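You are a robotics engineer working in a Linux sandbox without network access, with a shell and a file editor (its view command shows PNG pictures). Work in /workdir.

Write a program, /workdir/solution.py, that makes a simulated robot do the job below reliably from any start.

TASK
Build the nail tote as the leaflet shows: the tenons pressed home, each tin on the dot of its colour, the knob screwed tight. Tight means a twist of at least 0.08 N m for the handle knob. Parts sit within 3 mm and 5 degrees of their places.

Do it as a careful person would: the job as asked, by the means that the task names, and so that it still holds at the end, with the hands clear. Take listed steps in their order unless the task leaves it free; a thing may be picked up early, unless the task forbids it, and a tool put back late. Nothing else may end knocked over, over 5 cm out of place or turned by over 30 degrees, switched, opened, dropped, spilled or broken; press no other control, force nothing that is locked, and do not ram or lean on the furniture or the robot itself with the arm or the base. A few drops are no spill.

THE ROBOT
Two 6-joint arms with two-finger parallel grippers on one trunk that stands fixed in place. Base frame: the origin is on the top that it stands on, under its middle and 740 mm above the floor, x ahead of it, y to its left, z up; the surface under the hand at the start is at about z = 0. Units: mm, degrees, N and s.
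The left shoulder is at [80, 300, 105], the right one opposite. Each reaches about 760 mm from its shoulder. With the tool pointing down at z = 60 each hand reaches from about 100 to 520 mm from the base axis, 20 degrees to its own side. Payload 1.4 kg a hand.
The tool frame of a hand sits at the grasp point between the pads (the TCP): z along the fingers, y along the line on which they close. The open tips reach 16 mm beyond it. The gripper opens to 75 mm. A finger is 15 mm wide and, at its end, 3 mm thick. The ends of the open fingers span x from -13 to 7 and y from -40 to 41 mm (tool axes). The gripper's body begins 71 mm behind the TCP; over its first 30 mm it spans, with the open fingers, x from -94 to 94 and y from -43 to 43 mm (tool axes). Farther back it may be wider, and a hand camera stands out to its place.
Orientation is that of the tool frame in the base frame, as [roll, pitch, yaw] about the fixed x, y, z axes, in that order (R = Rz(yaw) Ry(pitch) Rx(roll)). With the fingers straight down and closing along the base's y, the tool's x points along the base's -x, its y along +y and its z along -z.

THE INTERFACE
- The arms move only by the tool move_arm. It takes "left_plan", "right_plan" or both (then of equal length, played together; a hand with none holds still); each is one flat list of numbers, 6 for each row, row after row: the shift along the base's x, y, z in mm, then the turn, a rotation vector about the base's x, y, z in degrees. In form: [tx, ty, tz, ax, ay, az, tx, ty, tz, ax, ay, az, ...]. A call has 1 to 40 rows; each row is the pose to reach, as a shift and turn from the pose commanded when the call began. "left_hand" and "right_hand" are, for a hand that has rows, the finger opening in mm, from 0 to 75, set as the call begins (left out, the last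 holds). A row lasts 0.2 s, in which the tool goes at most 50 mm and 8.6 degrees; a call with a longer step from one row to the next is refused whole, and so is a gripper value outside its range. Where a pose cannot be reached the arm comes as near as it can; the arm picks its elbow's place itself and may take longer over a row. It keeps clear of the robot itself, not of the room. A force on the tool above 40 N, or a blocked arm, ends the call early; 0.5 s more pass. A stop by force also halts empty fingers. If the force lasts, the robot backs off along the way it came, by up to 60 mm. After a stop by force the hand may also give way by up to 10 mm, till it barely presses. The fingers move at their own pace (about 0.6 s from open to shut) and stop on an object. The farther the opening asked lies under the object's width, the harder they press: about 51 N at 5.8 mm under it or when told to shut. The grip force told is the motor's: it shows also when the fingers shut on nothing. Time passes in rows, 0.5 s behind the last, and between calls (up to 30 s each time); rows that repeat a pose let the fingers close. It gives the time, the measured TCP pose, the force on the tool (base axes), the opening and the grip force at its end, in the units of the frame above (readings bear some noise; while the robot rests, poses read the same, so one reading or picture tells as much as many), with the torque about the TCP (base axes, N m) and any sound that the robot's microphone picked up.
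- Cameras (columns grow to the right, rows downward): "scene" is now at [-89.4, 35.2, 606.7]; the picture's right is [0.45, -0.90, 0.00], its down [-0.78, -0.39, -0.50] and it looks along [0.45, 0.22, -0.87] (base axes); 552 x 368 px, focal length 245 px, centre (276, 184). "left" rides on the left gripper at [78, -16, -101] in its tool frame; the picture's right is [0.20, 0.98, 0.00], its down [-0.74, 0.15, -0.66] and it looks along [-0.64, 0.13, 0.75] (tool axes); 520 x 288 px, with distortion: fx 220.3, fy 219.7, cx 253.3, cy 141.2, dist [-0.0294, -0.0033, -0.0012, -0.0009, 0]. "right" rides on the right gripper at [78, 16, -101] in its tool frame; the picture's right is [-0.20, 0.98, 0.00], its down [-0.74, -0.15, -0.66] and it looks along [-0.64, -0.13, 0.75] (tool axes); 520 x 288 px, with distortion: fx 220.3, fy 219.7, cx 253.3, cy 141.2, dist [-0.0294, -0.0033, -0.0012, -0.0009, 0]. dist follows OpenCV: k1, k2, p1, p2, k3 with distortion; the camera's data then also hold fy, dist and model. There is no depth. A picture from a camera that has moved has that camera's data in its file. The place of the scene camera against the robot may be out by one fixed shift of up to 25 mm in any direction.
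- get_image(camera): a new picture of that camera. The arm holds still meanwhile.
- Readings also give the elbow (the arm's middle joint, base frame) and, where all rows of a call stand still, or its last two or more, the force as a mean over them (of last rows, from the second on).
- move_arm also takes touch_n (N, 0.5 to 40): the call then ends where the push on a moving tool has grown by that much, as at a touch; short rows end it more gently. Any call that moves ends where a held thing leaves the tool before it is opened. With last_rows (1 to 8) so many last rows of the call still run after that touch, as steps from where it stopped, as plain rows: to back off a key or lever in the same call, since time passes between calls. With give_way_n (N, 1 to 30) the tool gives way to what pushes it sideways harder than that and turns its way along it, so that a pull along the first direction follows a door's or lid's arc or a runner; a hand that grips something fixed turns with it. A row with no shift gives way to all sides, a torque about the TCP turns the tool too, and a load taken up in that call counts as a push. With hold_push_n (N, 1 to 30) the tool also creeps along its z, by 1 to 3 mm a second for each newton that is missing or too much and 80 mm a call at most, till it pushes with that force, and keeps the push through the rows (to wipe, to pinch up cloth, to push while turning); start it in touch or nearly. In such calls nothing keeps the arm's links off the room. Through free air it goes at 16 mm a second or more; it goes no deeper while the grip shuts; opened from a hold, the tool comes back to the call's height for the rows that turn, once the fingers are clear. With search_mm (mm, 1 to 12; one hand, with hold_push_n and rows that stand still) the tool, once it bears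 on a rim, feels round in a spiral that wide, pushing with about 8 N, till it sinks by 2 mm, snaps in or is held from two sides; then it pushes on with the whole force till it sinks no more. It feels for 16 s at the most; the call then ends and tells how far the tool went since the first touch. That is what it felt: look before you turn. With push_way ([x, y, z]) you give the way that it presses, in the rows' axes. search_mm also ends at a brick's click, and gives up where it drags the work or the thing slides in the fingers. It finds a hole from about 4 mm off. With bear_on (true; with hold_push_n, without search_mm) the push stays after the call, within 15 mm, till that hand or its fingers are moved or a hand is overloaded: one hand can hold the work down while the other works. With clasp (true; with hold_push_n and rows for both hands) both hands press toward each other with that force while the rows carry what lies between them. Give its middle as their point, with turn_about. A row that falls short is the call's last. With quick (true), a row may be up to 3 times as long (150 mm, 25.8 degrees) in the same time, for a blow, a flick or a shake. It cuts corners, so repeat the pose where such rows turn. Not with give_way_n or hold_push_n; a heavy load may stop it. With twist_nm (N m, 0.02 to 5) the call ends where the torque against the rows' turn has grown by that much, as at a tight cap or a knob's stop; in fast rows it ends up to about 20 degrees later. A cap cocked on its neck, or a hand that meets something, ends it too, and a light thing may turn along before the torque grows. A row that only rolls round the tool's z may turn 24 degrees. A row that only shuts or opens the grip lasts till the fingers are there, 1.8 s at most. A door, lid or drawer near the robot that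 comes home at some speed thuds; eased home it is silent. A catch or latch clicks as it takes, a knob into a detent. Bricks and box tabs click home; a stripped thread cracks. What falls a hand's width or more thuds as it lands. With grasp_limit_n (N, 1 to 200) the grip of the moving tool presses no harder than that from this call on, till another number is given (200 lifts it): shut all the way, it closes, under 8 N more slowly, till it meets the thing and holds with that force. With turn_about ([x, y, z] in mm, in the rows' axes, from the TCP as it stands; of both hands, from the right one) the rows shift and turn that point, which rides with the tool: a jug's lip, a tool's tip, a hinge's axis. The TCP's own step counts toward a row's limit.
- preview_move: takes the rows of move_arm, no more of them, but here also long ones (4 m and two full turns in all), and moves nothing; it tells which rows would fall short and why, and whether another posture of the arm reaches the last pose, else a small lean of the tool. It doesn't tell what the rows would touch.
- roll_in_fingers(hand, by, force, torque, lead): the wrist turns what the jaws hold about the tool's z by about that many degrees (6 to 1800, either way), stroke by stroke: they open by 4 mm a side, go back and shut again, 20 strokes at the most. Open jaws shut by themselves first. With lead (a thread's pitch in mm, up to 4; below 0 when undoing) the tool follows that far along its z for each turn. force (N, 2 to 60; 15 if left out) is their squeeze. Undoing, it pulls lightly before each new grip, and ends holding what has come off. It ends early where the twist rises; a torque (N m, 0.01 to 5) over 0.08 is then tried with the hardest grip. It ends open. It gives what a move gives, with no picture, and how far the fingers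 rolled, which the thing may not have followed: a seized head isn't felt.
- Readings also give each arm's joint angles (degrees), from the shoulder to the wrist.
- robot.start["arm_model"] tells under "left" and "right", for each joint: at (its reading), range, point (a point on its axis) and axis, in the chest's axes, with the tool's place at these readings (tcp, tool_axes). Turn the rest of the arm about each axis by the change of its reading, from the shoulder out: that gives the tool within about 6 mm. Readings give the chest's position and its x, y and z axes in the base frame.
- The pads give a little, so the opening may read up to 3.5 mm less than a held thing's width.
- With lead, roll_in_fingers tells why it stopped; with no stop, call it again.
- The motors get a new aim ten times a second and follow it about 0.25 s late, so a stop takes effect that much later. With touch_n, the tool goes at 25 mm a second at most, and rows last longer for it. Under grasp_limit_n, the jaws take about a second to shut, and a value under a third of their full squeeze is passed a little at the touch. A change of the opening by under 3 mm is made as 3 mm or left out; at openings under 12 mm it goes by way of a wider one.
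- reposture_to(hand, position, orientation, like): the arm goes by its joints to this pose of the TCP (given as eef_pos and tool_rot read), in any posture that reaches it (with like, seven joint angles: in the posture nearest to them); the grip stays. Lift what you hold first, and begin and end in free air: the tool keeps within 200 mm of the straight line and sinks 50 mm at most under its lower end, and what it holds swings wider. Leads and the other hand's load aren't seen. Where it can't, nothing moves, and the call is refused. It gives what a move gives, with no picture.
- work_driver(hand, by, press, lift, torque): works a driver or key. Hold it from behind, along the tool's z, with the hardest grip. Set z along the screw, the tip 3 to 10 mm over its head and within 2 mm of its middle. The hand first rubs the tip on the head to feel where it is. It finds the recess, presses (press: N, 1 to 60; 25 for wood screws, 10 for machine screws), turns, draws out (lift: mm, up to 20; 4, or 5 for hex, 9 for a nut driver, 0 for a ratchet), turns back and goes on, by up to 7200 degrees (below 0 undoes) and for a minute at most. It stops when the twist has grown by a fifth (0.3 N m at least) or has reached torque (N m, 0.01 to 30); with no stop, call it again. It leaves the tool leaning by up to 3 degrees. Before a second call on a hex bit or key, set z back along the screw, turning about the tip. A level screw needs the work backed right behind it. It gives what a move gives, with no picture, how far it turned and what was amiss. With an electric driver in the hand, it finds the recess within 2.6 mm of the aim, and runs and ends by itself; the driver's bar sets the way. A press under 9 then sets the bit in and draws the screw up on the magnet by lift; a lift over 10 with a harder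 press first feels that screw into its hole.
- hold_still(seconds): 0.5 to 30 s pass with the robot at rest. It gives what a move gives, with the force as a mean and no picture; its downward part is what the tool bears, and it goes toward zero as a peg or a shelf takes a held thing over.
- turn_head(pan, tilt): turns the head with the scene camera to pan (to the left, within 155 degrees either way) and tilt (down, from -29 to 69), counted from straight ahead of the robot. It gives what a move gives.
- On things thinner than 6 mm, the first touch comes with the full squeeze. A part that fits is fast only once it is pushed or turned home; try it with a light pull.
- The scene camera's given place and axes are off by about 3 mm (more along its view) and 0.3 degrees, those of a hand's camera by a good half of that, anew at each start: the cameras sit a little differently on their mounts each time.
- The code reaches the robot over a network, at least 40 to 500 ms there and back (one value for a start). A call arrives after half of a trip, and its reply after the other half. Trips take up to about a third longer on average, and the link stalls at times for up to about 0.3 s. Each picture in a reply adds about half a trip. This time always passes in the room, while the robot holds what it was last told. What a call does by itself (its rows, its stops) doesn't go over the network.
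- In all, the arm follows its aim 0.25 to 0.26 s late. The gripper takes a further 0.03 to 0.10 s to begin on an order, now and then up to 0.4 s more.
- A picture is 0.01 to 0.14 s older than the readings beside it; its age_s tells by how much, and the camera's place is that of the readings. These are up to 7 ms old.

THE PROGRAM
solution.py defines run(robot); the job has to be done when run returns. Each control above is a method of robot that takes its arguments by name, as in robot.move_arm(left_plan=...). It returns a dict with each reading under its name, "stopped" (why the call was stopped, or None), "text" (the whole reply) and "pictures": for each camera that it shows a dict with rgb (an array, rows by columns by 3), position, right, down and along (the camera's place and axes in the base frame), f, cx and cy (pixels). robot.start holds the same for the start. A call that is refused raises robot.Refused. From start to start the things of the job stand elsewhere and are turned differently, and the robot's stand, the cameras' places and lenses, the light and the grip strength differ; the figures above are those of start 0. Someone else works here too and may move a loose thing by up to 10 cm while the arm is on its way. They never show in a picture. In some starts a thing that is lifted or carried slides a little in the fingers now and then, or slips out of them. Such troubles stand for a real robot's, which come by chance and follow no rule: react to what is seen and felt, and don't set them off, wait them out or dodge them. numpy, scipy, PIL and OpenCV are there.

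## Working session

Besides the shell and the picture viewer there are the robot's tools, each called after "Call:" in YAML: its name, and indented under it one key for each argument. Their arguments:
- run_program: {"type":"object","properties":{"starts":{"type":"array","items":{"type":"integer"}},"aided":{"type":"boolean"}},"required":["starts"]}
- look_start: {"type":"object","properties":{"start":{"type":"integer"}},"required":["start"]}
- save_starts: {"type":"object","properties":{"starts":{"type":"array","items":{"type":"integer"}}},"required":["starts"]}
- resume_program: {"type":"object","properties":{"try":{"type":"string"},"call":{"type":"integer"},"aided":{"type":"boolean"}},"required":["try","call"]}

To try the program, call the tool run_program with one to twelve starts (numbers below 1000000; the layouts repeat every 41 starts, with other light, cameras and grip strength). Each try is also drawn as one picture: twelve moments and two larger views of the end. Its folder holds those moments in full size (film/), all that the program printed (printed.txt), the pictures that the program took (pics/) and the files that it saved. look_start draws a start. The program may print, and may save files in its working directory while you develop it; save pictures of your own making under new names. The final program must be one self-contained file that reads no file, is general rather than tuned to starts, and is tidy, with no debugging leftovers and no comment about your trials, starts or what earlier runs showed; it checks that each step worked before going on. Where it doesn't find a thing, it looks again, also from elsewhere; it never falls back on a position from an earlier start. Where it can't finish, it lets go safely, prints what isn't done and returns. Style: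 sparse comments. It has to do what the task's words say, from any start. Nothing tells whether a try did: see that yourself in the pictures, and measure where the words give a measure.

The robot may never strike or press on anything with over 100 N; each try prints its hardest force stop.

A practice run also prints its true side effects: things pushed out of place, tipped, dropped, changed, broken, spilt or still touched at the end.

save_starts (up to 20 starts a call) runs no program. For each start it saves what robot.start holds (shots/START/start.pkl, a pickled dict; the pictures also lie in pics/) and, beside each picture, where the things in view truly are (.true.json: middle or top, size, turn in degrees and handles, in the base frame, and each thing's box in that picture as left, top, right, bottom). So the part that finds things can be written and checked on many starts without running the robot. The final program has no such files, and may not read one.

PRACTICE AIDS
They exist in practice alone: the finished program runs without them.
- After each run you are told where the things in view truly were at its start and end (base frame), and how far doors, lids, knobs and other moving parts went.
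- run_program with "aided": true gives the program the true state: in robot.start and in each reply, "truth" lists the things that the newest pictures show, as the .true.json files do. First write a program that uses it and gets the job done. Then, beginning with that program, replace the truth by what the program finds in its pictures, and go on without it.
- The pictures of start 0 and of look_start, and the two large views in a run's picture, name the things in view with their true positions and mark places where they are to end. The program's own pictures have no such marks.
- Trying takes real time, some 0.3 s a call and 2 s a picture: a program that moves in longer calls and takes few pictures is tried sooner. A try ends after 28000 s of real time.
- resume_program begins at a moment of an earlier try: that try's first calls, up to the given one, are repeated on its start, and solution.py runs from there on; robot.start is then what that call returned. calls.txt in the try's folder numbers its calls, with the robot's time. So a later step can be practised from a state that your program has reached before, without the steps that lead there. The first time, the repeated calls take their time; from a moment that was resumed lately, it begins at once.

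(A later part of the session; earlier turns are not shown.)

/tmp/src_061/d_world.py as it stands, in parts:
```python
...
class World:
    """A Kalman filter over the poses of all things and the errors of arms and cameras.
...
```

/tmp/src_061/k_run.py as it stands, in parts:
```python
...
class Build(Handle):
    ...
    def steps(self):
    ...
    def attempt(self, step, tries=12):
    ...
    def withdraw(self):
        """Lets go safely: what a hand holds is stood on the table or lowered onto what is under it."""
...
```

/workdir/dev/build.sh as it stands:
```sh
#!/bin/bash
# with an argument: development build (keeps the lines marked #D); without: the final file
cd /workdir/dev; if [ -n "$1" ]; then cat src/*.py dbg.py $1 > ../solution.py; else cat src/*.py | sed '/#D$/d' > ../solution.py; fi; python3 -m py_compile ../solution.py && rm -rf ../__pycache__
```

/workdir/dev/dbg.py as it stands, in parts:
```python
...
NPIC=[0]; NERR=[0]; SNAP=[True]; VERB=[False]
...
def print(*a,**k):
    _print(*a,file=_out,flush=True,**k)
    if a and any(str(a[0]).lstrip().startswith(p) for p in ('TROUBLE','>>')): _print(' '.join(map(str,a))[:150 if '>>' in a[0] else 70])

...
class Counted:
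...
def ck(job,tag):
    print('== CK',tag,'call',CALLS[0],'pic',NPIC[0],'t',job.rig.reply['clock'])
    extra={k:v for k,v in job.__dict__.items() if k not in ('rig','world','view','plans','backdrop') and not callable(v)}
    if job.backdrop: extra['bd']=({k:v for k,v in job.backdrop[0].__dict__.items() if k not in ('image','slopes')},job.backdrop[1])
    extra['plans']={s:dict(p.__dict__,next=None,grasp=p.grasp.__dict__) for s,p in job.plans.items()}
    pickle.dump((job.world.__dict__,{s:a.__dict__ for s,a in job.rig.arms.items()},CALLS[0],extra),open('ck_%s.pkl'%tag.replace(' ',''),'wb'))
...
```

```bash
cd /workdir/dev; cat ex19.py; echo ------; cat ex29.py; echo ------; cat dbg.py; cat /tmp/q84_36.txt
```

```text
@guarded
def run(robot):
    job=Build(Counted(robot)); w=job.world
    try:
        for tag,step in job.steps():
            ck(job,tag); job.attempt(step)
        ck(job,'done'); print('>> DONE',job.rig.reply['clock'])
    finally:
        job.withdraw(); verdict(job)
------
def displace(job,rng):
    w=job.world; job.park('left'); job.park('right'); home=job.place; was=w.where('floor')
    room=Room(w,'left',without=('right',*w.family('floor')))
    for _ in range(300):
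        a=rng.uniform(0,360); T=pose(Rz(-90+rng.uniform(-15,15)),home[:3,3]+Rz(a)@[rng.uniform(60,90),0,0])
        if T[0,3]>185 and min(room.spare(apply(blend(was,T,t),SHAPES['floor'].bulk)).min() for t in (.3,.6,1))>8: break
    job.place=T; job.fetch_tote(); job.place=home
    print('>> displaced',offset(inv(home)@T)[[0,1,5]],offset(inv(home)@w.where('floor'))[[0,1,5]],job.rig.reply['clock'])
    w.put('floor',was,[.5,.5,.1,.1,.1,.3])
_obs2=World.observe
def observe2(self,*a,**k):
    if NPIC[0]>420: raise SystemError
    return _obs2(self,*a,**k)
World.observe=observe2
@guarded
def run(robot):
    job=Build(Counted(robot)); w=job.world
    c=[t['centre'] for t in robot.start['truth'] if t['name']=='tote floor']
    at={(210,120):('end 2','yellow tin'),(322,139):('side 1','rod')}.get((round(c[0][0]),round(c[0][1])),()) if c else ()
    rng=np.random.default_rng(len(at) and round(c[0][0]))
    try:
        for tag,step in job.steps():
            if tag in at: displace(job,rng)
            ck(job,tag); job.attempt(step)
        ck(job,'done'); print('>> DONE',job.rig.reply['clock'])
    finally:
        job.withdraw(); verdict(job)
------

# ---- development helpers
import pickle, time
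np.set_printoptions(precision=1,suppress=True,linewidth=200)
NPIC=[0]; NERR=[0]; SNAP=[True]; VERB=[False]
def notes(r): return [l for l in r['text'].split('\n') if l and not l.startswith(('left_','right_','chest','head','clock','left joints','right joints'))]
def snap(w,v,names,tag=''):
    k=2; im=cv2.resize(v.rgb,None,fx=k,fy=k,interpolation=cv2.INTER_CUBIC)
    for o in w.outlines(v,names).values():
        for u in v.pixel(o.points): cv2.circle(im,(int((u[0]+.5)*k),int((u[1]+.5)*k)),0,(0,255,255),-1)
    cv2.imwrite('o%03d_%s.jpg'%(NPIC[0],v.camera[0]),(im if v.camera=='scene' else im[::-1,::-1])[...,::-1],[1,90])
_observe=World.observe
def observe(self,view,names,*a,**k):
    NPIC[0]+=1
    pickle.dump((self.__dict__,{n:v for n,v in view.__dict__.items() if n not in ('image','slopes','rgb','free')},cv2.imencode('.png',np.dstack([view.rgb,view.free]))[1],list(names),a),open('s%03d.pkl'%NPIC[0],'wb'))
    r=_observe(self,view,names,*a,**k); print('  see',NPIC[0],view.camera[0],' '.join('%s %.2f'%(n.replace(' ',''),v) for n,v in r.items()))
    if SNAP[0]: snap(self,view,names)
    return r
World.observe=observe
_take=Rig.take
def take(self,reply):
    if reply.get('stopped') or ('heard' in reply['text'] and 'heard: snap' not in reply['text']) or 'reach' in reply['text'] or 'short' in reply['text']: 
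        NERR[0]+=1; print('  !! t=%.0f'%reply['clock'],reply.get('stopped') or '',[n.replace('out of reach, approached as far as the arm can','')[:160] for n in notes(reply)])
        if NERR[0]>40: raise SystemError
    return _take(self,reply)
Rig.take=take
def from_truth(w,truth,sig=1.5):
    for t in truth:
        n=t['name']; c=np.array(t['centre']); s=[sig,sig,.1,.1,.1,sig]
        if n=='tote floor': w.put('floor',pose(Rz(t['yaw']),c+[0,0,7]),s,kind='floor')
        elif n=='long divider':
            w.put('racks',shift(c[0],c[1],0),[sig,sig,.1,.05,.05,.3])
            for m,T in RACKED.items(): w.put(m,T,[1,.7,.3,1.5,.1,.4],'racks',m.split()[0])
        elif n.endswith('tin'): w.put(n.split()[0],pose(p=c-[0,0,29]),s,kind='tin')
        elif n=='handle knob': w.put('knob',pose(p=c-[0,0,11]),s,kind='knob')
def calib(job):
    w=job.world; c=w.where('floor')[:3,3]
    for s,views in (('left',((-40,10,230),(0,30,200))),('right',((75,35,260),(45,20,220)))):
        for yaw,tilt,d in views:
            job.watch(s,[c],yaw,tilt,d); job.look(s,*w.kind)
        job.park(s)
def begin(robot):
    job=Job(robot); rig,w=job.rig,job.world; from_truth(w,robot.start['truth'])
    for s in SIGN:
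        w.observe_fingers(rig.view(s,robot.start['pictures'][s],False)); rig.anchor(s)
    return job,rig,w
import sys,atexit
_out=open('log.txt','w'); _print=print
def print(*a,**k):
    _print(*a,file=_out,flush=True,**k)
    if a and any(str(a[0]).lstrip().startswith(p) for p in ('TROUBLE','>>')): _print(' '.join(map(str,a))[:150 if '>>' in a[0] else 70])

import traceback
def guarded(f):
    def run(robot):
        try: f(robot)
        except Exception as e:
            print(traceback.format_exc()); _print('CRASH',repr(e)[:100],[ (t.name,t.lineno) for t in traceback.extract_tb(e.__traceback__)][-4:])
    return run
import glob
CALLS=[0]
class Counted:
    def __init__(s,r): s.r=r; s.start=r.start; s.Refused=r.Refused
    def __getattr__(s,k):
        f=getattr(s.r,k)
        def g(*a,**kw):
            CALLS[0]+=1; r=f(*a,**kw)
            if k=='get_image' and r.get('truth'):
                TRUTH[0]=r['truth']
                for t in r['truth']:
                    if t['name'] not in ('tote side','tote end','cross divider'): LAST[t['name']]=t
            return r
        return g
def ck(job,tag):
    print('== CK',tag,'call',CALLS[0],'pic',NPIC[0],'t',job.rig.reply['clock'])
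    extra={k:v for k,v in job.__dict__.items() if k not in ('rig','world','view','plans','backdrop') and not callable(v)}
    if job.backdrop: extra['bd']=({k:v for k,v in job.backdrop[0].__dict__.items() if k not in ('image','slopes')},job.backdrop[1])
    extra['plans']={s:dict(p.__dict__,next=None,grasp=p.grasp.__dict__) for s,p in job.plans.items()}
    pickle.dump((job.world.__dict__,{s:a.__dict__ for s,a in job.rig.arms.items()},CALLS[0],extra),open('ck_%s.pkl'%tag.replace(' ',''),'wb'))
def restore(robot,run,tag):
    job=Build(Counted(robot)); d,arms,CALLS[0],extra=pickle.load(open(glob.glob('/workdir/runs/%s*/ck_%s.pkl'%(run,tag))[0],'rb'))
    job.world.__dict__.update(d); job.__dict__.update({k:v for k,v in extra.items() if k!='plans'})
    if 'bd' in extra: v=View.__new__(View); v.__dict__.update(extra['bd'][0]); job.backdrop=v,extra['bd'][1]
    for s,p in extra.get('plans',{}).items():
        g=Grasp.__new__(Grasp); g.__dict__.update(p['grasp']); job.plans[s]=Plan(0); job.plans[s].__dict__.update(p,grasp=g)
    for s in arms: job.rig.arms[s].__dict__.update({k:v for k,v in arms[s].items() if k!='band'})
    return job,job.rig,job.world
_send=Rig.send; _fr=open('fric.pkl','wb')
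def send(self,side,aims,*a,**k):
    arm=self.arms[side]; q0=arm.q.copy(); st=(arm.friction.copy(),arm.bias.copy(),arm.aim); r=_send(self,side,aims,*a,**k)
    pickle.dump((side,q0,np.array(aims),arm.aim,arm.q,st,self.world.load(side),sys._getframe(1).f_code.co_name,sys._getframe(2).f_code.co_name,arm.force),_fr); _fr.flush(); return r
Rig.send=send
_grip=Rig.grip
def grip(self,side,opening,**k):
    r=_grip(self,side,opening,**k); print('  grip',side,opening,r,self.reply[side+'_grip_force']); 
    if VERB[0]: self.view(side)
    return r
Rig.grip=grip

TRUTH=[[]]; LAST={}
def check(job,tag):
    if 'handle knob' in LAST and 'tote end' in [t['name'] for t in TRUTH[0]]:
        w=job.world; k=np.array(LAST['handle knob']['centre']); e=min((np.array(t['centre']) for t in TRUTH[0] if t['name']=='tote end'),key=lambda c:norm(c-k))
        R=w.where('floor')[:3,:3]; est=apply(w.where('knob'),[0,0,11])-apply(w.where('end 1'),[0,0,71])
        print('  check',tag,NPIC[0],(est-(k-e))@R)
def verdict(job):
    job.rig.view('scene'); T=TRUTH[0]; F=[t for t in T if t['name']=='tote floor']
    if not F: return
    c=np.array(F[0]['centre']); R=job.world.where('floor')[:3,:3]; out=[]
    for t in T:
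        p=(np.array(t['centre'])-c)@R-[0,0,7]; n=t['name']
        if n.endswith('tin'): e=p-[*DOTS[n.split()[0]],29]
        elif n=='handle rod': e=p-[0,0,130]
        elif n=='handle knob': e=p-[114,0,130]
        elif n=='long divider': e=p-[0,0,20]
        elif n=='tote side': e=abs(p)-[0,58,20]
        elif n=='tote end': e=abs(p)-[96,0,71]
        elif n=='cross divider': e=abs(p)-[31,0,14]
        else: continue
        out.append('%s %.1f'%(n.split()[0 if n[0] not in 'ht' else 1][:3],norm(e)))
    print('>> verdict',' '.join(out))

def truth_of(job,name):
    key={'cross':'cross divider','end':'tote end','side':'tote side','long':'long divider','rod':'handle rod','knob':'handle knob','floor':'tote floor'}.get(name.split()[0],name+' nail tin')
    c=[t for t in TRUTH[0] if t['name']==key] or ([LAST[key]] if key in LAST else [])
    w=job.world; C=SHAPES[w.kind[name]].points; m=apply(w.where(name),(C.min(0)+C.max(0))/2)
    return m,(min(c,key=lambda t:norm(t['centre']-m)) if c else None)
def report(job,name):
    m,t=truth_of(job,name); T=job.world.where(name)
    print('>> found',name,m,'tilt %.0f'%np.degrees(np.arccos(np.clip(T[2,2],-1,1))),'t %.0f'%job.rig.reply['clock'],*((np.array(t['centre'])-m,t['tilt']) if t else ()))
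_hunt=Hands.hunt; _add=Search.add; HP=[]
def add(self,view,*a): HP.append(NPIC[0]); return _add(self,view,*a)
Search.add=add
def hunt(self,name,near,*a):
    HP.clear()
    try: return _hunt(self,name,near,*a)
    finally:
        m,t=truth_of(self,name)
        if t and HP: pickle.dump((name,near,list(HP),t['centre'],t['tilt']),open('h%03d.pkl'%HP[0],'wb'))
Hands.hunt=hunt
[447.61 -16.64   0.03   0.01  -0.    -0.  ]
826 0.48 share 0.00 [375.  47.  11.] [-0.33 -0.12  0.94] [0.53 0.53] 7s
828 0.32 share 0.58 [375.  47.  10.] [0. 0. 1.] [0.33 0.34] 8s
831 0.44 share 0.49 [374.  47.  10.] [0. 0. 1.] [0.45 0.46] 11s
834 0.24 share 0.00 [373.  48.  11.] [0. 0. 1.] [0.26 0.27] 14s
822 1.00 share 0.63 [375.  41.  12.] [ 0.4  -0.29  0.87] [1.04 1.05] 6s
826 0.78 share 0.00 [373.  44.  11.] [0. 0. 1.] [0.79 0.79] 8s
```

```bash
cd /workdir/dev; cat > ex30.py <<'E'
_obs2=World.observe; T0=time.time()
def observe2(self,*a,**k):
    if NPIC[0]>420 or time.time()-T0>3300: raise SystemError
    return _obs2(self,*a,**k)
World.observe=observe2
@guarded
def run(robot):
    job=Build(Counted(robot)); w=job.world
    try:
        for tag,step in job.steps():
            ck(job,tag); job.attempt(step)
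        ck(job,'done'); print('>> DONE',job.rig.reply['clock'])
    finally:
        job.withdraw()
E
rm -rf /tmp/src_063; cp -r src /tmp/src_063; ./build.sh ex30.py; (OMP_NUM_THREADS=1 nice timeout 900 python3 q84.py 31 > /tmp/q84_31.txt 2>&1 &); df -h /workdir | tail -1
```

```text
/dev/vda        252G   22G   61G  26% /
```

Call:
run_program:
  starts: [72,77,81,84,85,87,88,89,90,91,92,94]

```text
start 72: the program ran to its end; ended at 1621 s after 854 calls; force stops 0; side effects: none; picture: runs/064_start72/film.png
truly, at the start (base frame, mm): tote floor middle [238.0, 66.0, 7.0], turned 96.0 degrees; long divider middle [385.0, 40.0, 24.0], turned -90.0 degrees; tote side middle [425.0, 40.0, 24.0], turned -90.0 degrees; tote side middle [465.0, 40.0, 24.0], turned -90.0 degrees; red nail tin middle [370.0, -123.0, 29.0], turned 34.0 degrees; yellow nail tin middle [105.0, -69.0, 29.0], turned 5.0 degrees; blue nail tin middle [510.0, -212.0, 29.0], turned -76.0 degrees; white nail tin middle [3.0, -95.0, 29.0], turned 134.0 degrees; black nail tin middle [210.0, -127.0, 29.0], turned -78.0 degrees; orange nail tin middle [295.0, -139.0, 29.0], turned 125.0 degrees; handle rod middle [409.0, 290.0, 22.0], turned 0.0 degrees; cross divider middle [260.0, 247.0, 30.0], turned -90.0 degrees; cross divider middle [260.0, 289.0, 30.0], turned -90.0 degrees; tote end middle [260.0, 331.0, 87.0], turned -90.0 degrees; tote end middle [260.0, 373.0, 87.0], turned -90.0 degrees; handle knob middle [375.0, -253.0, 11.0], turned 152.0 degrees
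truly, at the end (base frame, mm): tote floor middle [251.0, 69.0, 7.0], turned -92.0 degrees; long divider middle [251.0, 69.0, 34.0], turned -92.0 degrees; tote side middle [309.0, 67.0, 34.0], turned -92.0 degrees; tote side middle [193.0, 71.0, 34.0], turned -92.0 degrees; red nail tin middle [224.0, 134.0, 43.0], turned 68.0 degrees; yellow nail tin middle [222.0, 70.0, 43.0], turned 3.0 degrees; blue nail tin middle [220.0, 6.0, 43.0], turned -63.0 degrees; white nail tin middle [282.0, 131.0, 43.0], turned 176.0 degrees; black nail tin middle [280.0, 70.0, 43.0], turned -81.0 degrees; orange nail tin middle [277.0, 5.0, 43.0], turned 48.0 degrees; handle rod middle [251.0, 70.0, 143.0], turned 178.0 degrees; cross divider middle [252.0, 100.0, 28.0], turned -92.0 degrees; cross divider middle [250.0, 38.0, 28.0], turned -92.0 degrees; tote end middle [247.0, -27.0, 85.0], turned -92.0 degrees; tote end middle [254.0, 165.0, 85.0], turned -92.0 degrees; handle knob middle [247.0, -44.0, 143.0], turned 178.0 degrees
>> DONE 1608.5

start 77: the program ran to its end; ended at 2404 s after 1180 calls; force stops 0; side effects: none; picture: runs/064_start77/film.png
truly, at the start (base frame, mm): tote floor middle [296.0, 169.0, 7.0], turned -95.0 degrees; long divider middle [435.0, 140.0, 24.0], turned -90.0 degrees; tote side middle [475.0, 140.0, 24.0], turned -90.0 degrees; tote side middle [515.0, 140.0, 24.0], turned -90.0 degrees; red nail tin middle [378.0, -131.0, 29.0], turned -86.0 degrees; yellow nail tin middle [131.0, 36.0, 29.0], turned 145.0 degrees; blue nail tin middle [473.0, -97.0, 29.0], turned -93.0 degrees; white nail tin middle [163.0, -90.0, 29.0], turned -134.0 degrees; black nail tin middle [301.0, -36.0, 29.0], turned 132.0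 degrees; orange nail tin middle [116.0, 133.0, 29.0], turned -5.0 degrees; handle rod middle [459.0, 390.0, 22.0], turned 0.0 degrees; cross divider middle [310.0, 347.0, 30.0], turned -90.0 degrees; cross divider middle [310.0, 389.0, 30.0], turned -90.0 degrees; tote end middle [310.0, 431.0, 87.0], turned -90.0 degrees; tote end middle [310.0, 473.0, 87.0], turned -90.0 degrees; handle knob middle [457.0, -26.0, 11.0], turned 131.0 degrees
truly, at the end (base frame, mm): tote floor middle [257.0, 77.0, 7.0], turned -89.0 degrees; long divider middle [258.0, 77.0, 34.0], turned -89.0 degrees; tote side middle [315.0, 77.0, 34.0], turned -89.0 degrees; tote side middle [199.0, 76.0, 34.0], turned -89.0 degrees; red nail tin middle [227.0, 139.0, 43.0], turned -56.0 degrees; yellow nail tin middle [229.0, 77.0, 43.0], turned 146.0 degrees; blue nail tin middle [230.0, 13.0, 43.0], turned -96.0 degrees; white nail tin middle [286.0, 140.0, 43.0], turned -100.0 degrees; black nail tin middle [287.0, 77.0, 43.0], turned 132.0 degrees; orange nail tin middle [287.0, 15.0, 43.0], turned -85.0 degrees; handle rod middle [258.0, 77.0, 144.0], turned 1.0 degrees; cross divider middle [257.0, 108.0, 28.0], turned -90.0 degrees; cross divider middle [258.0, 46.0, 28.0], turned -90.0 degrees; tote end middle [258.0, -19.0, 85.0], turned -89.0 degrees; tote end middle [256.0, 173.0, 85.0], turned -89.0 degrees; handle knob middle [214.0, -79.0, 13.0], turned 64.0 degrees
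>> slid end 2 19.1 64
  TROUBLE the end 2 has slid in the fingers 64 [('fit_panel', 2406), (
  TROUBLE the black is not where it was 108 [('set_tin', 2292), ('plac
>> LOST black right t 617.9 [ 238.9 -162.6   61.1   -0.3    0.3   29.1]
>> found black [ 239.9 -157.4   29. ] tilt 0 t 679
  TROUBLE the blue is not where it was 162 [('check_tins', 2352), ('pl
>> LOST blue floor t 950.2 [226.7  24.3  14.   -0.   -0.1 -89.6]
>> found blue [226.2  24.5  42.4] tilt 0 t 1014
  TROUBLE the blue is not where it was 185 [('check_tins', 2352), ('pl
>> LOST blue floor t 1109.6 [225.5  26.2  14.   -0.   -0.1 -89.2]
>> found blue [226.6  26.   42. ] tilt 0 t 1171
  TROUBLE the blue is not where it was 207 [('check_tins', 2352), ('pl
>> LOST blue floor t 1261.4 [227.5  27.7  14.1  -0.   -0.1 -89.4]
>> found blue [226.9  27.1  43.6] tilt 2 t 1652
  TROUBLE the blue is not where it was 248 [('check_tins', 2352), ('pl
>> LOST blue floor t 1745.3 [225.9  25.4  14.    0.   -0.1 -89.6]
>> found blue [225.7  25.2  42.2] tilt 0 t 1806
  TROUBLE the blue is not where it was 271 [('check_tins', 2352), ('pl
>> LOST blue floor t 1898.6 [225.5  24.3  14.    0.   -0.1 -89.6]
>> found blue [225.4  23.8  42.6] tilt 0 t 1962
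  TROUBLE the knob is not where it was 337 [('fit_knob', 2681), ('star
>> LOST knob None t 2285.5 [453.3 -15.7   0.1   0.    0.   -0. ]
>> found knob [449.6 -18.7   9.2] tilt 28 t 2340
CRASH SystemError() [('fit_knob', 2681), ('start_knob', 2695), ('look', 1757), ('observe2', 3059)]

start 81: the program ran to its end; ended at 1504 s after 802 calls; force stops 0; side effects: none; picture: runs/064_start81/film.png
truly, at the start (base frame, mm): tote floor middle [276.0, 184.0, 7.0], turned 119.0 degrees; long divider middle [435.0, 140.0, 24.0], turned -90.0 degrees; tote side middle [475.0, 140.0, 24.0], turned -90.0 degrees; tote side middle [515.0, 140.0, 24.0], turned -90.0 degrees; red nail tin middle [248.0, -110.0, 29.0], turned 44.0 degrees; yellow nail tin middle [325.0, -74.0, 29.0], turned 17.0 degrees; blue nail tin middle [248.0, -24.0, 29.0], turned -36.0 degrees; white nail tin middle [422.0, -17.0, 29.0], turned -26.0 degrees; black nail tin middle [151.0, -13.0, 29.0], turned 56.0 degrees; orange nail tin middle [285.0, -210.0, 29.0], turned 10.0 degrees; handle rod middle [459.0, 390.0, 22.0], turned 0.0 degrees; cross divider middle [310.0, 347.0, 30.0], turned -90.0 degrees; cross divider middle [310.0, 389.0, 30.0], turned -90.0 degrees; tote end middle [310.0, 431.0, 87.0], turned -90.0 degrees; tote end middle [310.0, 473.0, 87.0], turned -90.0 degrees; handle knob middle [450.0, -123.0, 11.0], turned 157.0 degrees
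truly, at the end (base frame, mm): tote floor middle [266.0, 72.0, 7.0], turned -89.0 degrees; long divider middle [265.0, 72.0, 34.0], turned -89.0 degrees; tote side middle [324.0, 74.0, 34.0], turned -89.0 degrees; tote side middle [208.0, 71.0, 34.0], turned -88.0 degrees; red nail tin middle [235.0, 134.0, 43.0], turned 79.0 degrees; yellow nail tin middle [236.0, 72.0, 43.0], turned 58.0 degrees; blue nail tin middle [238.0, 9.0, 43.0], turned -21.0 degrees; white nail tin middle [293.0, 136.0, 43.0], turned 50.0 degrees; black nail tin middle [295.0, 73.0, 43.0], turned 27.0 degrees; orange nail tin middle [296.0, 10.0, 43.0], turned -50.0 degrees; handle rod middle [266.0, 73.0, 144.0], turned -178.0 degrees; cross divider middle [265.0, 103.0, 28.0], turned -89.0 degrees; cross divider middle [266.0, 41.0, 28.0], turned -89.0 degrees; tote end middle [268.0, -24.0, 85.0], turned -89.0 degrees; tote end middle [263.0, 168.0, 85.0], turned -89.0 degrees; handle knob middle [269.0, -41.0, 144.0], turned -178.0 degrees
  TROUBLE the red is not where it was 121 [('set_tin', 2292), ('place_
>> LOST red None t 718.6 [ 241.  -100.7   -0.     0.    -0.     0. ]
>> found red [316.3 -74.3  29. ] tilt 0 t 814
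>> DONE 1488.0

start 84: the program ran to its end; ended at 2143 s after 1123 calls; force stops 0; side effects: none; picture: runs/064_start84/film.png
truly, at the start (base frame, mm): tote floor middle [207.0, 190.0, 7.0], turned -88.0 degrees; long divider middle [335.0, 140.0, 24.0], turned -90.0 degrees; tote side middle [375.0, 140.0, 24.0], turned -90.0 degrees; tote side middle [415.0, 140.0, 24.0], turned -90.0 degrees; red nail tin middle [87.0, 1.0, 29.0], turned -127.0 degrees; yellow nail tin middle [280.0, 9.0, 29.0], turned 114.0 degrees; blue nail tin middle [196.0, -186.0, 29.0], turned -138.0 degrees; white nail tin middle [200.0, -28.0, 29.0], turned 61.0 degrees; black nail tin middle [398.0, -127.0, 29.0], turned -50.0 degrees; orange nail tin middle [320.0, -151.0, 29.0], turned -135.0 degrees; handle rod middle [359.0, 390.0, 22.0], turned 0.0 degrees; cross divider middle [210.0, 347.0, 30.0], turned -90.0 degrees; cross divider middle [210.0, 389.0, 30.0], turned -90.0 degrees; tote end middle [210.0, 431.0, 87.0], turned -90.0 degrees; tote end middle [210.0, 473.0, 87.0], turned -90.0 degrees; handle knob middle [206.0, 34.0, 11.0], turned -82.0 degrees
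truly, at the end (base frame, mm): tote floor middle [244.0, 74.0, 9.0], turned -90.0 degrees; long divider middle [243.0, 74.0, 36.0], turned -90.0 degrees; tote side middle [301.0, 73.0, 38.0], turned -90.0 degrees; tote side middle [185.0, 74.0, 34.0], turned -90.0 degrees; red nail tin middle [215.0, 137.0, 44.0], turned 141.0 degrees; yellow nail tin middle [214.0, 74.0, 44.0], turned 173.0 degrees; blue nail tin middle [214.0, 11.0, 44.0], turned -121.0 degrees; white nail tin middle [272.0, 136.0, 46.0], turned 149.0 degrees; black nail tin middle [272.0, 74.0, 46.0], turned -31.0 degrees; orange nail tin middle [272.0, 10.0, 46.0], turned 148.0 degrees; handle rod middle [240.0, 75.0, 146.0], turned 180.0 degrees; cross divider middle [244.0, 105.0, 30.0], turned -90.0 degrees; cross divider middle [243.0, 43.0, 30.0], turned -91.0 degrees; tote end middle [242.0, -22.0, 87.0], turned -90.0 degrees; tote end middle [243.0, 170.0, 87.0], turned -90.0 degrees; handle knob middle [240.0, -39.0, 146.0], turned 0.0 degrees
  TROUBLE the yellow is not where it was 149 [('set_tin', 2292), ('pla
>> LOST yellow None t 1101.9 [ 218.8 -281.1    0.    -0.    -0.     0. ]
>> found yellow [ 123.8 -258.4   29. ] tilt 0 t 1173
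  TROUBLE the yellow is not where it was 157 [('set_tin', 2292), ('pla
>> LOST yellow None t 1211.2 [ 123.5 -258.7    0.    -0.    -0.1   -0.2]
>> found yellow [ 123.8 -259.5   29. ] tilt 0 t 1282
>> DONE 2130.0

start 85: the program ran to its end; ended at 1560 s after 870 calls; force stops 0; side effects: none; picture: runs/064_start85/film.png
truly, at the start (base frame, mm): tote floor middle [260.0, 70.0, 7.0], turned -90.0 degrees; long divider middle [385.0, 40.0, 24.0], turned -90.0 degrees; tote side middle [425.0, 40.0, 24.0], turned -90.0 degrees; tote side middle [465.0, 40.0, 24.0], turned -90.0 degrees; red nail tin middle [400.0, -234.0, 29.0], turned 117.0 degrees; yellow nail tin middle [264.0, -120.0, 29.0], turned 79.0 degrees; blue nail tin middle [329.0, -109.0, 29.0], turned -79.0 degrees; white nail tin middle [126.0, -45.0, 29.0], turned -54.0 degrees; black nail tin middle [329.0, -195.0, 29.0], turned 174.0 degrees; orange nail tin middle [171.0, -226.0, 29.0], turned -164.0 degrees; handle rod middle [409.0, 290.0, 22.0], turned 0.0 degrees; cross divider middle [260.0, 247.0, 30.0], turned -90.0 degrees; cross divider middle [260.0, 289.0, 30.0], turned -90.0 degrees; tote end middle [260.0, 331.0, 87.0], turned -90.0 degrees; tote end middle [260.0, 373.0, 87.0], turned -90.0 degrees; handle knob middle [134.0, 156.0, 11.0], turned -103.0 degrees
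truly, at the end (base frame, mm): tote floor middle [260.0, 75.0, 7.0], turned -93.0 degrees; long divider middle [260.0, 75.0, 34.0], turned -92.0 degrees; tote side middle [317.0, 72.0, 34.0], turned -93.0 degrees; tote side middle [202.0, 77.0, 34.0], turned -93.0 degrees; red nail tin middle [234.0, 140.0, 43.0], turned 159.0 degrees; yellow nail tin middle [232.0, 75.0, 43.0], turned 121.0 degrees; blue nail tin middle [229.0, 13.0, 43.0], turned -127.0 degrees; white nail tin middle [293.0, 135.0, 43.0], turned 7.0 degrees; black nail tin middle [288.0, 74.0, 43.0], turned -156.0 degrees; orange nail tin middle [286.0, 11.0, 43.0], turned 147.0 degrees; handle rod middle [260.0, 75.0, 144.0], turned -3.0 degrees; cross divider middle [261.0, 106.0, 28.0], turned -93.0 degrees; cross divider middle [258.0, 44.0, 28.0], turned -93.0 degrees; tote end middle [255.0, -21.0, 85.0], turned -93.0 degrees; tote end middle [264.0, 171.0, 85.0], turned -93.0 degrees; handle knob middle [255.0, -38.0, 144.0], turned 177.0 degrees
>> slid end 1 20.6 45
  TROUBLE the end 1 has slid in the fingers 45 [('fit_panel', 2406), (
  TROUBLE the red is not where it was 118 [('set_tin', 2292), ('place_
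>> LOST red right t 648.7 [ 369.2 -178.9  159.     6.8  -11.3   22.1]
>> found red [ 370.5 -205.1   29. ] tilt 0 t 712
>> DONE 1546.7

start 87: the program ran to its end; ended at 1341 s after 854 calls; force stops 0; side effects: none; picture: runs/064_start87/film.png
truly, at the start (base frame, mm): tote floor middle [316.0, 14.0, 7.0], turned -88.0 degrees; long divider middle [435.0, -10.0, 24.0], turned -90.0 degrees; tote side middle [475.0, -10.0, 24.0], turned -90.0 degrees; tote side middle [515.0, -10.0, 24.0], turned -90.0 degrees; red nail tin middle [256.0, -164.0, 29.0], turned 81.0 degrees; yellow nail tin middle [252.0, -256.0, 29.0], turned -34.0 degrees; blue nail tin middle [482.0, -299.0, 29.0], turned 15.0 degrees; white nail tin middle [127.0, 42.0, 29.0], turned -35.0 degrees; black nail tin middle [177.0, -294.0, 29.0], turned -16.0 degrees; orange nail tin middle [72.0, -110.0, 29.0], turned 24.0 degrees; handle rod middle [459.0, 240.0, 22.0], turned 0.0 degrees; cross divider middle [310.0, 197.0, 30.0], turned -90.0 degrees; cross divider middle [310.0, 239.0, 30.0], turned -90.0 degrees; tote end middle [310.0, 281.0, 87.0], turned -90.0 degrees; tote end middle [310.0, 323.0, 87.0], turned -90.0 degrees; handle knob middle [396.0, -200.0, 11.0], turned -128.0 degrees
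truly, at the end (base frame, mm): tote floor middle [251.0, 42.0, 7.0], turned -92.0 degrees; long divider middle [252.0, 42.0, 34.0], turned -91.0 degrees; tote side middle [310.0, 40.0, 34.0], turned -92.0 degrees; tote side middle [193.0, 43.0, 34.0], turned -92.0 degrees; red nail tin middle [224.0, 105.0, 43.0], turned 109.0 degrees; yellow nail tin middle [223.0, 42.0, 43.0], turned 24.0 degrees; blue nail tin middle [221.0, -21.0, 43.0], turned -31.0 degrees; white nail tin middle [281.0, 103.0, 43.0], turned 6.0 degrees; black nail tin middle [281.0, 41.0, 43.0], turned 54.0 degrees; orange nail tin middle [278.0, -22.0, 43.0], turned 23.0 degrees; handle rod middle [251.0, 43.0, 143.0], turned -1.0 degrees; cross divider middle [252.0, 73.0, 28.0], turned -91.0 degrees; cross divider middle [251.0, 11.0, 28.0], turned -92.0 degrees; tote end middle [249.0, -54.0, 85.0], turned -91.0 degrees; tote end middle [254.0, 138.0, 85.0], turned -92.0 degrees; handle knob middle [249.0, -71.0, 143.0], turned 179.0 degrees
>> DONE 1328.0

start 88: the program ran to its end; ended at 2068 s after 957 calls; force stops 0; side effects: none; picture: runs/064_start88/film.png
truly, at the start (base frame, mm): tote floor middle [324.0, 159.0, 7.0], turned -91.0 degrees; long divider middle [435.0, 140.0, 24.0], turned -90.0 degrees; tote side middle [475.0, 140.0, 24.0], turned -90.0 degrees; tote side middle [515.0, 140.0, 24.0], turned -90.0 degrees; red nail tin middle [250.0, -69.0, 29.0], turned -103.0 degrees; yellow nail tin middle [115.0, 12.0, 29.0], turned 138.0 degrees; blue nail tin middle [139.0, -145.0, 29.0], turned -64.0 degrees; white nail tin middle [37.0, 127.0, 29.0], turned -107.0 degrees; black nail tin middle [376.0, -67.0, 29.0], turned 180.0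 degrees; orange nail tin middle [577.0, -92.0, 29.0], turned -95.0 degrees; handle rod middle [459.0, 390.0, 22.0], turned 0.0 degrees; cross divider middle [310.0, 347.0, 30.0], turned -90.0 degrees; cross divider middle [310.0, 389.0, 30.0], turned -90.0 degrees; tote end middle [310.0, 431.0, 87.0], turned -90.0 degrees; tote end middle [310.0, 473.0, 87.0], turned -90.0 degrees; handle knob middle [398.0, -127.0, 11.0], turned 86.0 degrees
truly, at the end (base frame, mm): tote floor middle [255.0, 72.0, 7.0], turned -93.0 degrees; long divider middle [255.0, 72.0, 34.0], turned -92.0 degrees; tote side middle [313.0, 69.0, 34.0], turned -93.0 degrees; tote side middle [197.0, 74.0, 34.0], turned -92.0 degrees; red nail tin middle [229.0, 135.0, 43.0], turned -63.0 degrees; yellow nail tin middle [226.0, 72.0, 43.0], turned 134.0 degrees; blue nail tin middle [224.0, 10.0, 43.0], turned -37.0 degrees; white nail tin middle [286.0, 132.0, 43.0], turned -130.0 degrees; black nail tin middle [284.0, 70.0, 43.0], turned -174.0 degrees; orange nail tin middle [282.0, 7.0, 43.0], turned 173.0 degrees; handle rod middle [256.0, 72.0, 143.0], turned 178.0 degrees; cross divider middle [256.0, 103.0, 28.0], turned -92.0 degrees; cross divider middle [254.0, 41.0, 28.0], turned -93.0 degrees; tote end middle [251.0, -24.0, 85.0], turned -92.0 degrees; tote end middle [259.0, 167.0, 85.0], turned -93.0 degrees; handle knob middle [251.0, -41.0, 143.0], turned 178.0 degrees
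  TROUBLE the cross 1 is not where it was 33 [('fit_panel', 2406), ('i
>> LOST cross 1 left t 133.2 [275.1 130.5  65.    0.8  -4.9   5.1]
>> found cross 1 [300.4 241.9   3.4] tilt 90 t 190
  TROUBLE the cross 1 is not where it was 41 [('fit_panel', 2406), ('i
>> LOST cross 1 left t 211.2 [ 305.1  228.7   51.5   27.  -112.2 -111.5]
>> found cross 1 [307.4 241.8   3.3] tilt 90 t 268
  TROUBLE the white is not where it was 114 [('set_tin', 2292), ('plac
>> LOST white None t 779.4 [ 21.9 137.3   0.    0.   -0.   -0. ]
>> found white [-44.3 174.4  29. ] tilt 0 t 892
  TROUBLE the red is not where it was 151 [('set_tin', 2292), ('place_
>> LOST red right t 1072.6 [ 237.8 -158.1   57.3    0.3   -0.    15.1]
>> found red [ 239.1 -157.5   29. ] tilt 0 t 1134
  TROUBLE the red is not where it was 159 [('set_tin', 2292), ('place_
>> LOST red right t 1153.7 [ 239.  -157.9   61.7   -0.4   -0.3   16.7]
>> found red [ 241.4 -159.8   29. ] tilt 0 t 1214
  TROUBLE the red is not where it was 167 [('set_tin', 2292), ('place_
>> LOST red right t 1234.8 [ 242.4 -162.    61.5   -0.8   -0.2   16.4]
>> found red [ 242.  -156.4   29. ] tilt 0 t 1296
>> DONE 2056.1

start 89: the program ran to its end; ended at 1731 s after 858 calls; force stops 0; side effects: none; picture: runs/064_start89/film.png
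truly, at the start (base frame, mm): tote floor middle [257.0, 167.0, 7.0], turned -112.0 degrees; long divider middle [435.0, 140.0, 24.0], turned -90.0 degrees; tote side middle [475.0, 140.0, 24.0], turned -90.0 degrees; tote side middle [515.0, 140.0, 24.0], turned -90.0 degrees; red nail tin middle [403.0, -86.0, 29.0], turned 139.0 degrees; yellow nail tin middle [290.0, -99.0, 29.0], turned 53.0 degrees; blue nail tin middle [533.0, -122.0, 29.0], turned 138.0 degrees; white nail tin middle [378.0, -15.0, 29.0], turned -71.0 degrees; black nail tin middle [280.0, -181.0, 29.0], turned -35.0 degrees; orange nail tin middle [64.0, 97.0, 29.0], turned 101.0 degrees; handle rod middle [459.0, 390.0, 22.0], turned 0.0 degrees; cross divider middle [310.0, 347.0, 30.0], turned -90.0 degrees; cross divider middle [310.0, 389.0, 30.0], turned -90.0 degrees; tote end middle [310.0, 431.0, 87.0], turned -90.0 degrees; tote end middle [310.0, 473.0, 87.0], turned -90.0 degrees; handle knob middle [186.0, -11.0, 11.0], turned -20.0 degrees
truly, at the end (base frame, mm): tote floor middle [252.0, 72.0, 7.0], turned -93.0 degrees; long divider middle [252.0, 72.0, 34.0], turned -93.0 degrees; tote side middle [310.0, 69.0, 34.0], turned -93.0 degrees; tote side middle [194.0, 75.0, 34.0], turned -93.0 degrees; red nail tin middle [226.0, 135.0, 43.0], turned 155.0 degrees; yellow nail tin middle [224.0, 73.0, 43.0], turned 65.0 degrees; blue nail tin middle [219.0, 10.0, 43.0], turned 134.0 degrees; white nail tin middle [284.0, 132.0, 43.0], turned 19.0 degrees; black nail tin middle [281.0, 70.0, 43.0], turned -22.0 degrees; orange nail tin middle [277.0, 9.0, 43.0], turned 43.0 degrees; handle rod middle [251.0, 73.0, 143.0], turned 177.0 degrees; cross divider middle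 [253.0, 103.0, 28.0], turned -93.0 degrees; cross divider middle [250.0, 41.0, 28.0], turned -93.0 degrees; tote end middle [247.0, -24.0, 85.0], turned -93.0 degrees; tote end middle [257.0, 168.0, 85.0], turned -93.0 degrees; handle knob middle [246.0, -41.0, 143.0], turned 177.0 degrees
>> DONE 1719.0

start 90: the program ran to its end; ended at 1742 s after 963 calls; force stops 0; side effects: none; picture: runs/064_start90/film.png
truly, at the start (base frame, mm): tote floor middle [254.0, 69.0, 7.0], turned -33.0 degrees; long divider middle [435.0, 40.0, 24.0], turned -90.0 degrees; tote side middle [475.0, 40.0, 24.0], turned -90.0 degrees; tote side middle [515.0, 40.0, 24.0], turned -90.0 degrees; red nail tin middle [428.0, -101.0, 29.0], turned -159.0 degrees; yellow nail tin middle [410.0, -202.0, 29.0], turned -135.0 degrees; blue nail tin middle [487.0, -245.0, 29.0], turned 69.0 degrees; white nail tin middle [344.0, -103.0, 29.0], turned 173.0 degrees; black nail tin middle [235.0, -154.0, 29.0], turned 135.0 degrees; orange nail tin middle [157.0, -191.0, 29.0], turned 163.0 degrees; handle rod middle [459.0, 290.0, 22.0], turned 0.0 degrees; cross divider middle [310.0, 247.0, 30.0], turned -90.0 degrees; cross divider middle [310.0, 289.0, 30.0], turned -90.0 degrees; tote end middle [310.0, 331.0, 87.0], turned -90.0 degrees; tote end middle [310.0, 373.0, 87.0], turned -90.0 degrees; handle knob middle [343.0, -214.0, 11.0], turned -75.0 degrees
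truly, at the end (base frame, mm): tote floor middle [262.0, 71.0, 7.0], turned -91.0 degrees; long divider middle [262.0, 71.0, 34.0], turned -91.0 degrees; tote side middle [320.0, 70.0, 34.0], turned -91.0 degrees; tote side middle [204.0, 73.0, 34.0], turned -91.0 degrees; red nail tin middle [234.0, 134.0, 43.0], turned -132.0 degrees; yellow nail tin middle [233.0, 72.0, 43.0], turned -77.0 degrees; blue nail tin middle [233.0, 9.0, 43.0], turned 98.0 degrees; white nail tin middle [293.0, 134.0, 43.0], turned -97.0 degrees; black nail tin middle [291.0, 71.0, 43.0], turned 143.0 degrees; orange nail tin middle [290.0, 9.0, 43.0], turned 116.0 degrees; handle rod middle [263.0, 72.0, 143.0], turned 179.0 degrees; cross divider middle [263.0, 102.0, 28.0], turned -92.0 degrees; cross divider middle [262.0, 40.0, 28.0], turned -91.0 degrees; tote end middle [260.0, -25.0, 85.0], turned -91.0 degrees; tote end middle [264.0, 167.0, 85.0], turned -91.0 degrees; handle knob middle [260.0, -42.0, 143.0], turned -1.0 degrees
  TROUBLE the rod does not go through its hole 214 [('fit_rod', 2642),
>> DONE 1728.2

start 91: the program ran to its end; ended at 1657 s after 950 calls; force stops 0; side effects: none; picture: runs/064_start91/film.png
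truly, at the start (base frame, mm): tote floor middle [255.0, 212.0, 7.0], turned 176.0 degrees; long divider middle [435.0, 140.0, 24.0], turned -90.0 degrees; tote side middle [475.0, 140.0, 24.0], turned -90.0 degrees; tote side middle [515.0, 140.0, 24.0], turned -90.0 degrees; red nail tin middle [322.0, 13.0, 29.0], turned -73.0 degrees; yellow nail tin middle [212.0, 55.0, 29.0], turned -165.0 degrees; blue nail tin middle [121.0, 58.0, 29.0], turned -111.0 degrees; white nail tin middle [490.0, -157.0, 29.0], turned 117.0 degrees; black nail tin middle [374.0, -199.0, 29.0], turned -70.0 degrees; orange nail tin middle [363.0, -95.0, 29.0], turned -61.0 degrees; handle rod middle [459.0, 390.0, 22.0], turned 0.0 degrees; cross divider middle [310.0, 347.0, 30.0], turned -90.0 degrees; cross divider middle [310.0, 389.0, 30.0], turned -90.0 degrees; tote end middle [310.0, 431.0, 87.0], turned -90.0 degrees; tote end middle [310.0, 473.0, 87.0], turned -90.0 degrees; handle knob middle [412.0, 13.0, 11.0], turned 34.0 degrees
truly, at the end (base frame, mm): tote floor middle [260.0, 71.0, 7.0], turned -92.0 degrees; long divider middle [260.0, 72.0, 34.0], turned -92.0 degrees; tote side middle [318.0, 70.0, 34.0], turned -92.0 degrees; tote side middle [202.0, 73.0, 34.0], turned -92.0 degrees; red nail tin middle [232.0, 136.0, 43.0], turned -140.0 degrees; yellow nail tin middle [231.0, 73.0, 43.0], turned 132.0 degrees; blue nail tin middle [230.0, 9.0, 43.0], turned -129.0 degrees; white nail tin middle [292.0, 133.0, 43.0], turned -139.0 degrees; black nail tin middle [289.0, 71.0, 43.0], turned -29.0 degrees; orange nail tin middle [287.0, 8.0, 43.0], turned -108.0 degrees; handle rod middle [259.0, 74.0, 143.0], turned -2.0 degrees; cross divider middle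 [261.0, 102.0, 28.0], turned -92.0 degrees; cross divider middle [259.0, 41.0, 28.0], turned 88.0 degrees; tote end middle [256.0, -24.0, 85.0], turned -92.0 degrees; tote end middle [263.0, 167.0, 85.0], turned -92.0 degrees; handle knob middle [256.0, -42.0, 143.0], turned -2.0 degrees
>> slid side 1 12.1 89
  TROUBLE the side 1 has slid in the fingers 89 [('fit_panel', 2406), 
  TROUBLE the black is not where it was 113 [('set_tin', 2292), ('plac
>> LOST black right t 645.2 [ 359.4 -192.3   63.3    0.4    0.5   16.1]
>> found black [ 361.9 -193.8   29. ] tilt 0 t 708
>> DONE 1644.9

start 92: the program ran to its end; ended at 1466 s after 895 calls; force stops 0; side effects: none; picture: runs/064_start92/film.png
truly, at the start (base frame, mm): tote floor middle [249.0, 142.0, 7.0], turned -85.0 degrees; long divider middle [385.0, 90.0, 24.0], turned -90.0 degrees; tote side middle [425.0, 90.0, 24.0], turned -90.0 degrees; tote side middle [465.0, 90.0, 24.0], turned -90.0 degrees; red nail tin middle [258.0, -47.0, 29.0], turned 125.0 degrees; yellow nail tin middle [244.0, -268.0, 29.0], turned -3.0 degrees; blue nail tin middle [92.0, -52.0, 29.0], turned 73.0 degrees; white nail tin middle [65.0, 86.0, 29.0], turned 152.0 degrees; black nail tin middle [185.0, -103.0, 29.0], turned 152.0 degrees; orange nail tin middle [507.0, -154.0, 29.0], turned 71.0 degrees; handle rod middle [409.0, 340.0, 22.0], turned 0.0 degrees; cross divider middle [260.0, 297.0, 30.0], turned -90.0 degrees; cross divider middle [260.0, 339.0, 30.0], turned -90.0 degrees; tote end middle [260.0, 381.0, 87.0], turned -90.0 degrees; tote end middle [260.0, 423.0, 87.0], turned -90.0 degrees; handle knob middle [108.0, 155.0, 11.0], turned 28.0 degrees
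truly, at the end (base frame, mm): tote floor middle [259.0, 69.0, 7.0], turned -91.0 degrees; long divider middle [259.0, 69.0, 34.0], turned -91.0 degrees; tote side middle [317.0, 68.0, 34.0], turned -91.0 degrees; tote side middle [201.0, 70.0, 34.0], turned -91.0 degrees; red nail tin middle [232.0, 134.0, 43.0], turned 122.0 degrees; yellow nail tin middle [232.0, 71.0, 43.0], turned 70.0 degrees; blue nail tin middle [229.0, 6.0, 43.0], turned 119.0 degrees; white nail tin middle [290.0, 131.0, 43.0], turned 136.0 degrees; black nail tin middle [289.0, 68.0, 43.0], turned 131.0 degrees; orange nail tin middle [286.0, 5.0, 43.0], turned 39.0 degrees; handle rod middle [259.0, 70.0, 144.0], turned -1.0 degrees; cross divider middle [260.0, 100.0, 28.0], turned -91.0 degrees; cross divider middle [259.0, 38.0, 28.0], turned -91.0 degrees; tote end middle [257.0, -27.0, 85.0], turned -91.0 degrees; tote end middle [262.0, 165.0, 85.0], turned -91.0 degrees; handle knob middle [257.0, -44.0, 144.0], turned -1.0 degrees
>> DONE 1453.8

start 94: the program ran to its end; ended at 1464 s after 828 calls; force stops 0; side effects: none; picture: runs/064_start94/film.png
truly, at the start (base frame, mm): tote floor middle [265.0, 190.0, 7.0], turned -95.0 degrees; long divider middle [385.0, 140.0, 24.0], turned -90.0 degrees; tote side middle [425.0, 140.0, 24.0], turned -90.0 degrees; tote side middle [465.0, 140.0, 24.0], turned -90.0 degrees; red nail tin middle [115.0, 105.0, 29.0], turned -55.0 degrees; yellow nail tin middle [144.0, -6.0, 29.0], turned -180.0 degrees; blue nail tin middle [138.0, -185.0, 29.0], turned -21.0 degrees; white nail tin middle [300.0, 11.0, 29.0], turned 128.0 degrees; black nail tin middle [398.0, -80.0, 29.0], turned -52.0 degrees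; orange nail tin middle [210.0, -34.0, 29.0], turned 148.0 degrees; handle rod middle [409.0, 390.0, 22.0], turned 0.0 degrees; cross divider middle [260.0, 347.0, 30.0], turned -90.0 degrees; cross divider middle [260.0, 389.0, 30.0], turned -90.0 degrees; tote end middle [260.0, 431.0, 87.0], turned -90.0 degrees; tote end middle [260.0, 473.0, 87.0], turned -90.0 degrees; handle knob middle [221.0, -144.0, 11.0], turned 59.0 degrees
truly, at the end (base frame, mm): tote floor middle [265.0, 76.0, 7.0], turned -91.0 degrees; long divider middle [264.0, 76.0, 34.0], turned -91.0 degrees; tote side middle [322.0, 75.0, 34.0], turned -91.0 degrees; tote side middle [207.0, 77.0, 34.0], turned -91.0 degrees; red nail tin middle [236.0, 139.0, 43.0], turned -83.0 degrees; yellow nail tin middle [236.0, 76.0, 43.0], turned 179.0 degrees; blue nail tin middle [235.0, 13.0, 43.0], turned 7.0 degrees; white nail tin middle [296.0, 137.0, 43.0], turned -41.0 degrees; black nail tin middle [293.0, 76.0, 43.0], turned -39.0 degrees; orange nail tin middle [293.0, 13.0, 43.0], turned 40.0 degrees; handle rod middle [265.0, 77.0, 143.0], turned 179.0 degrees; cross divider middle [265.0, 107.0, 28.0], turned -91.0 degrees; cross divider middle [264.0, 45.0, 28.0], turned -91.0 degrees; tote end middle [263.0, -20.0, 85.0], turned -91.0 degrees; tote end middle [266.0, 172.0, 85.0], turned -91.0 degrees; handle knob middle [263.0, -37.0, 143.0], turned -1.0 degrees
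>> DONE 1451.5
```

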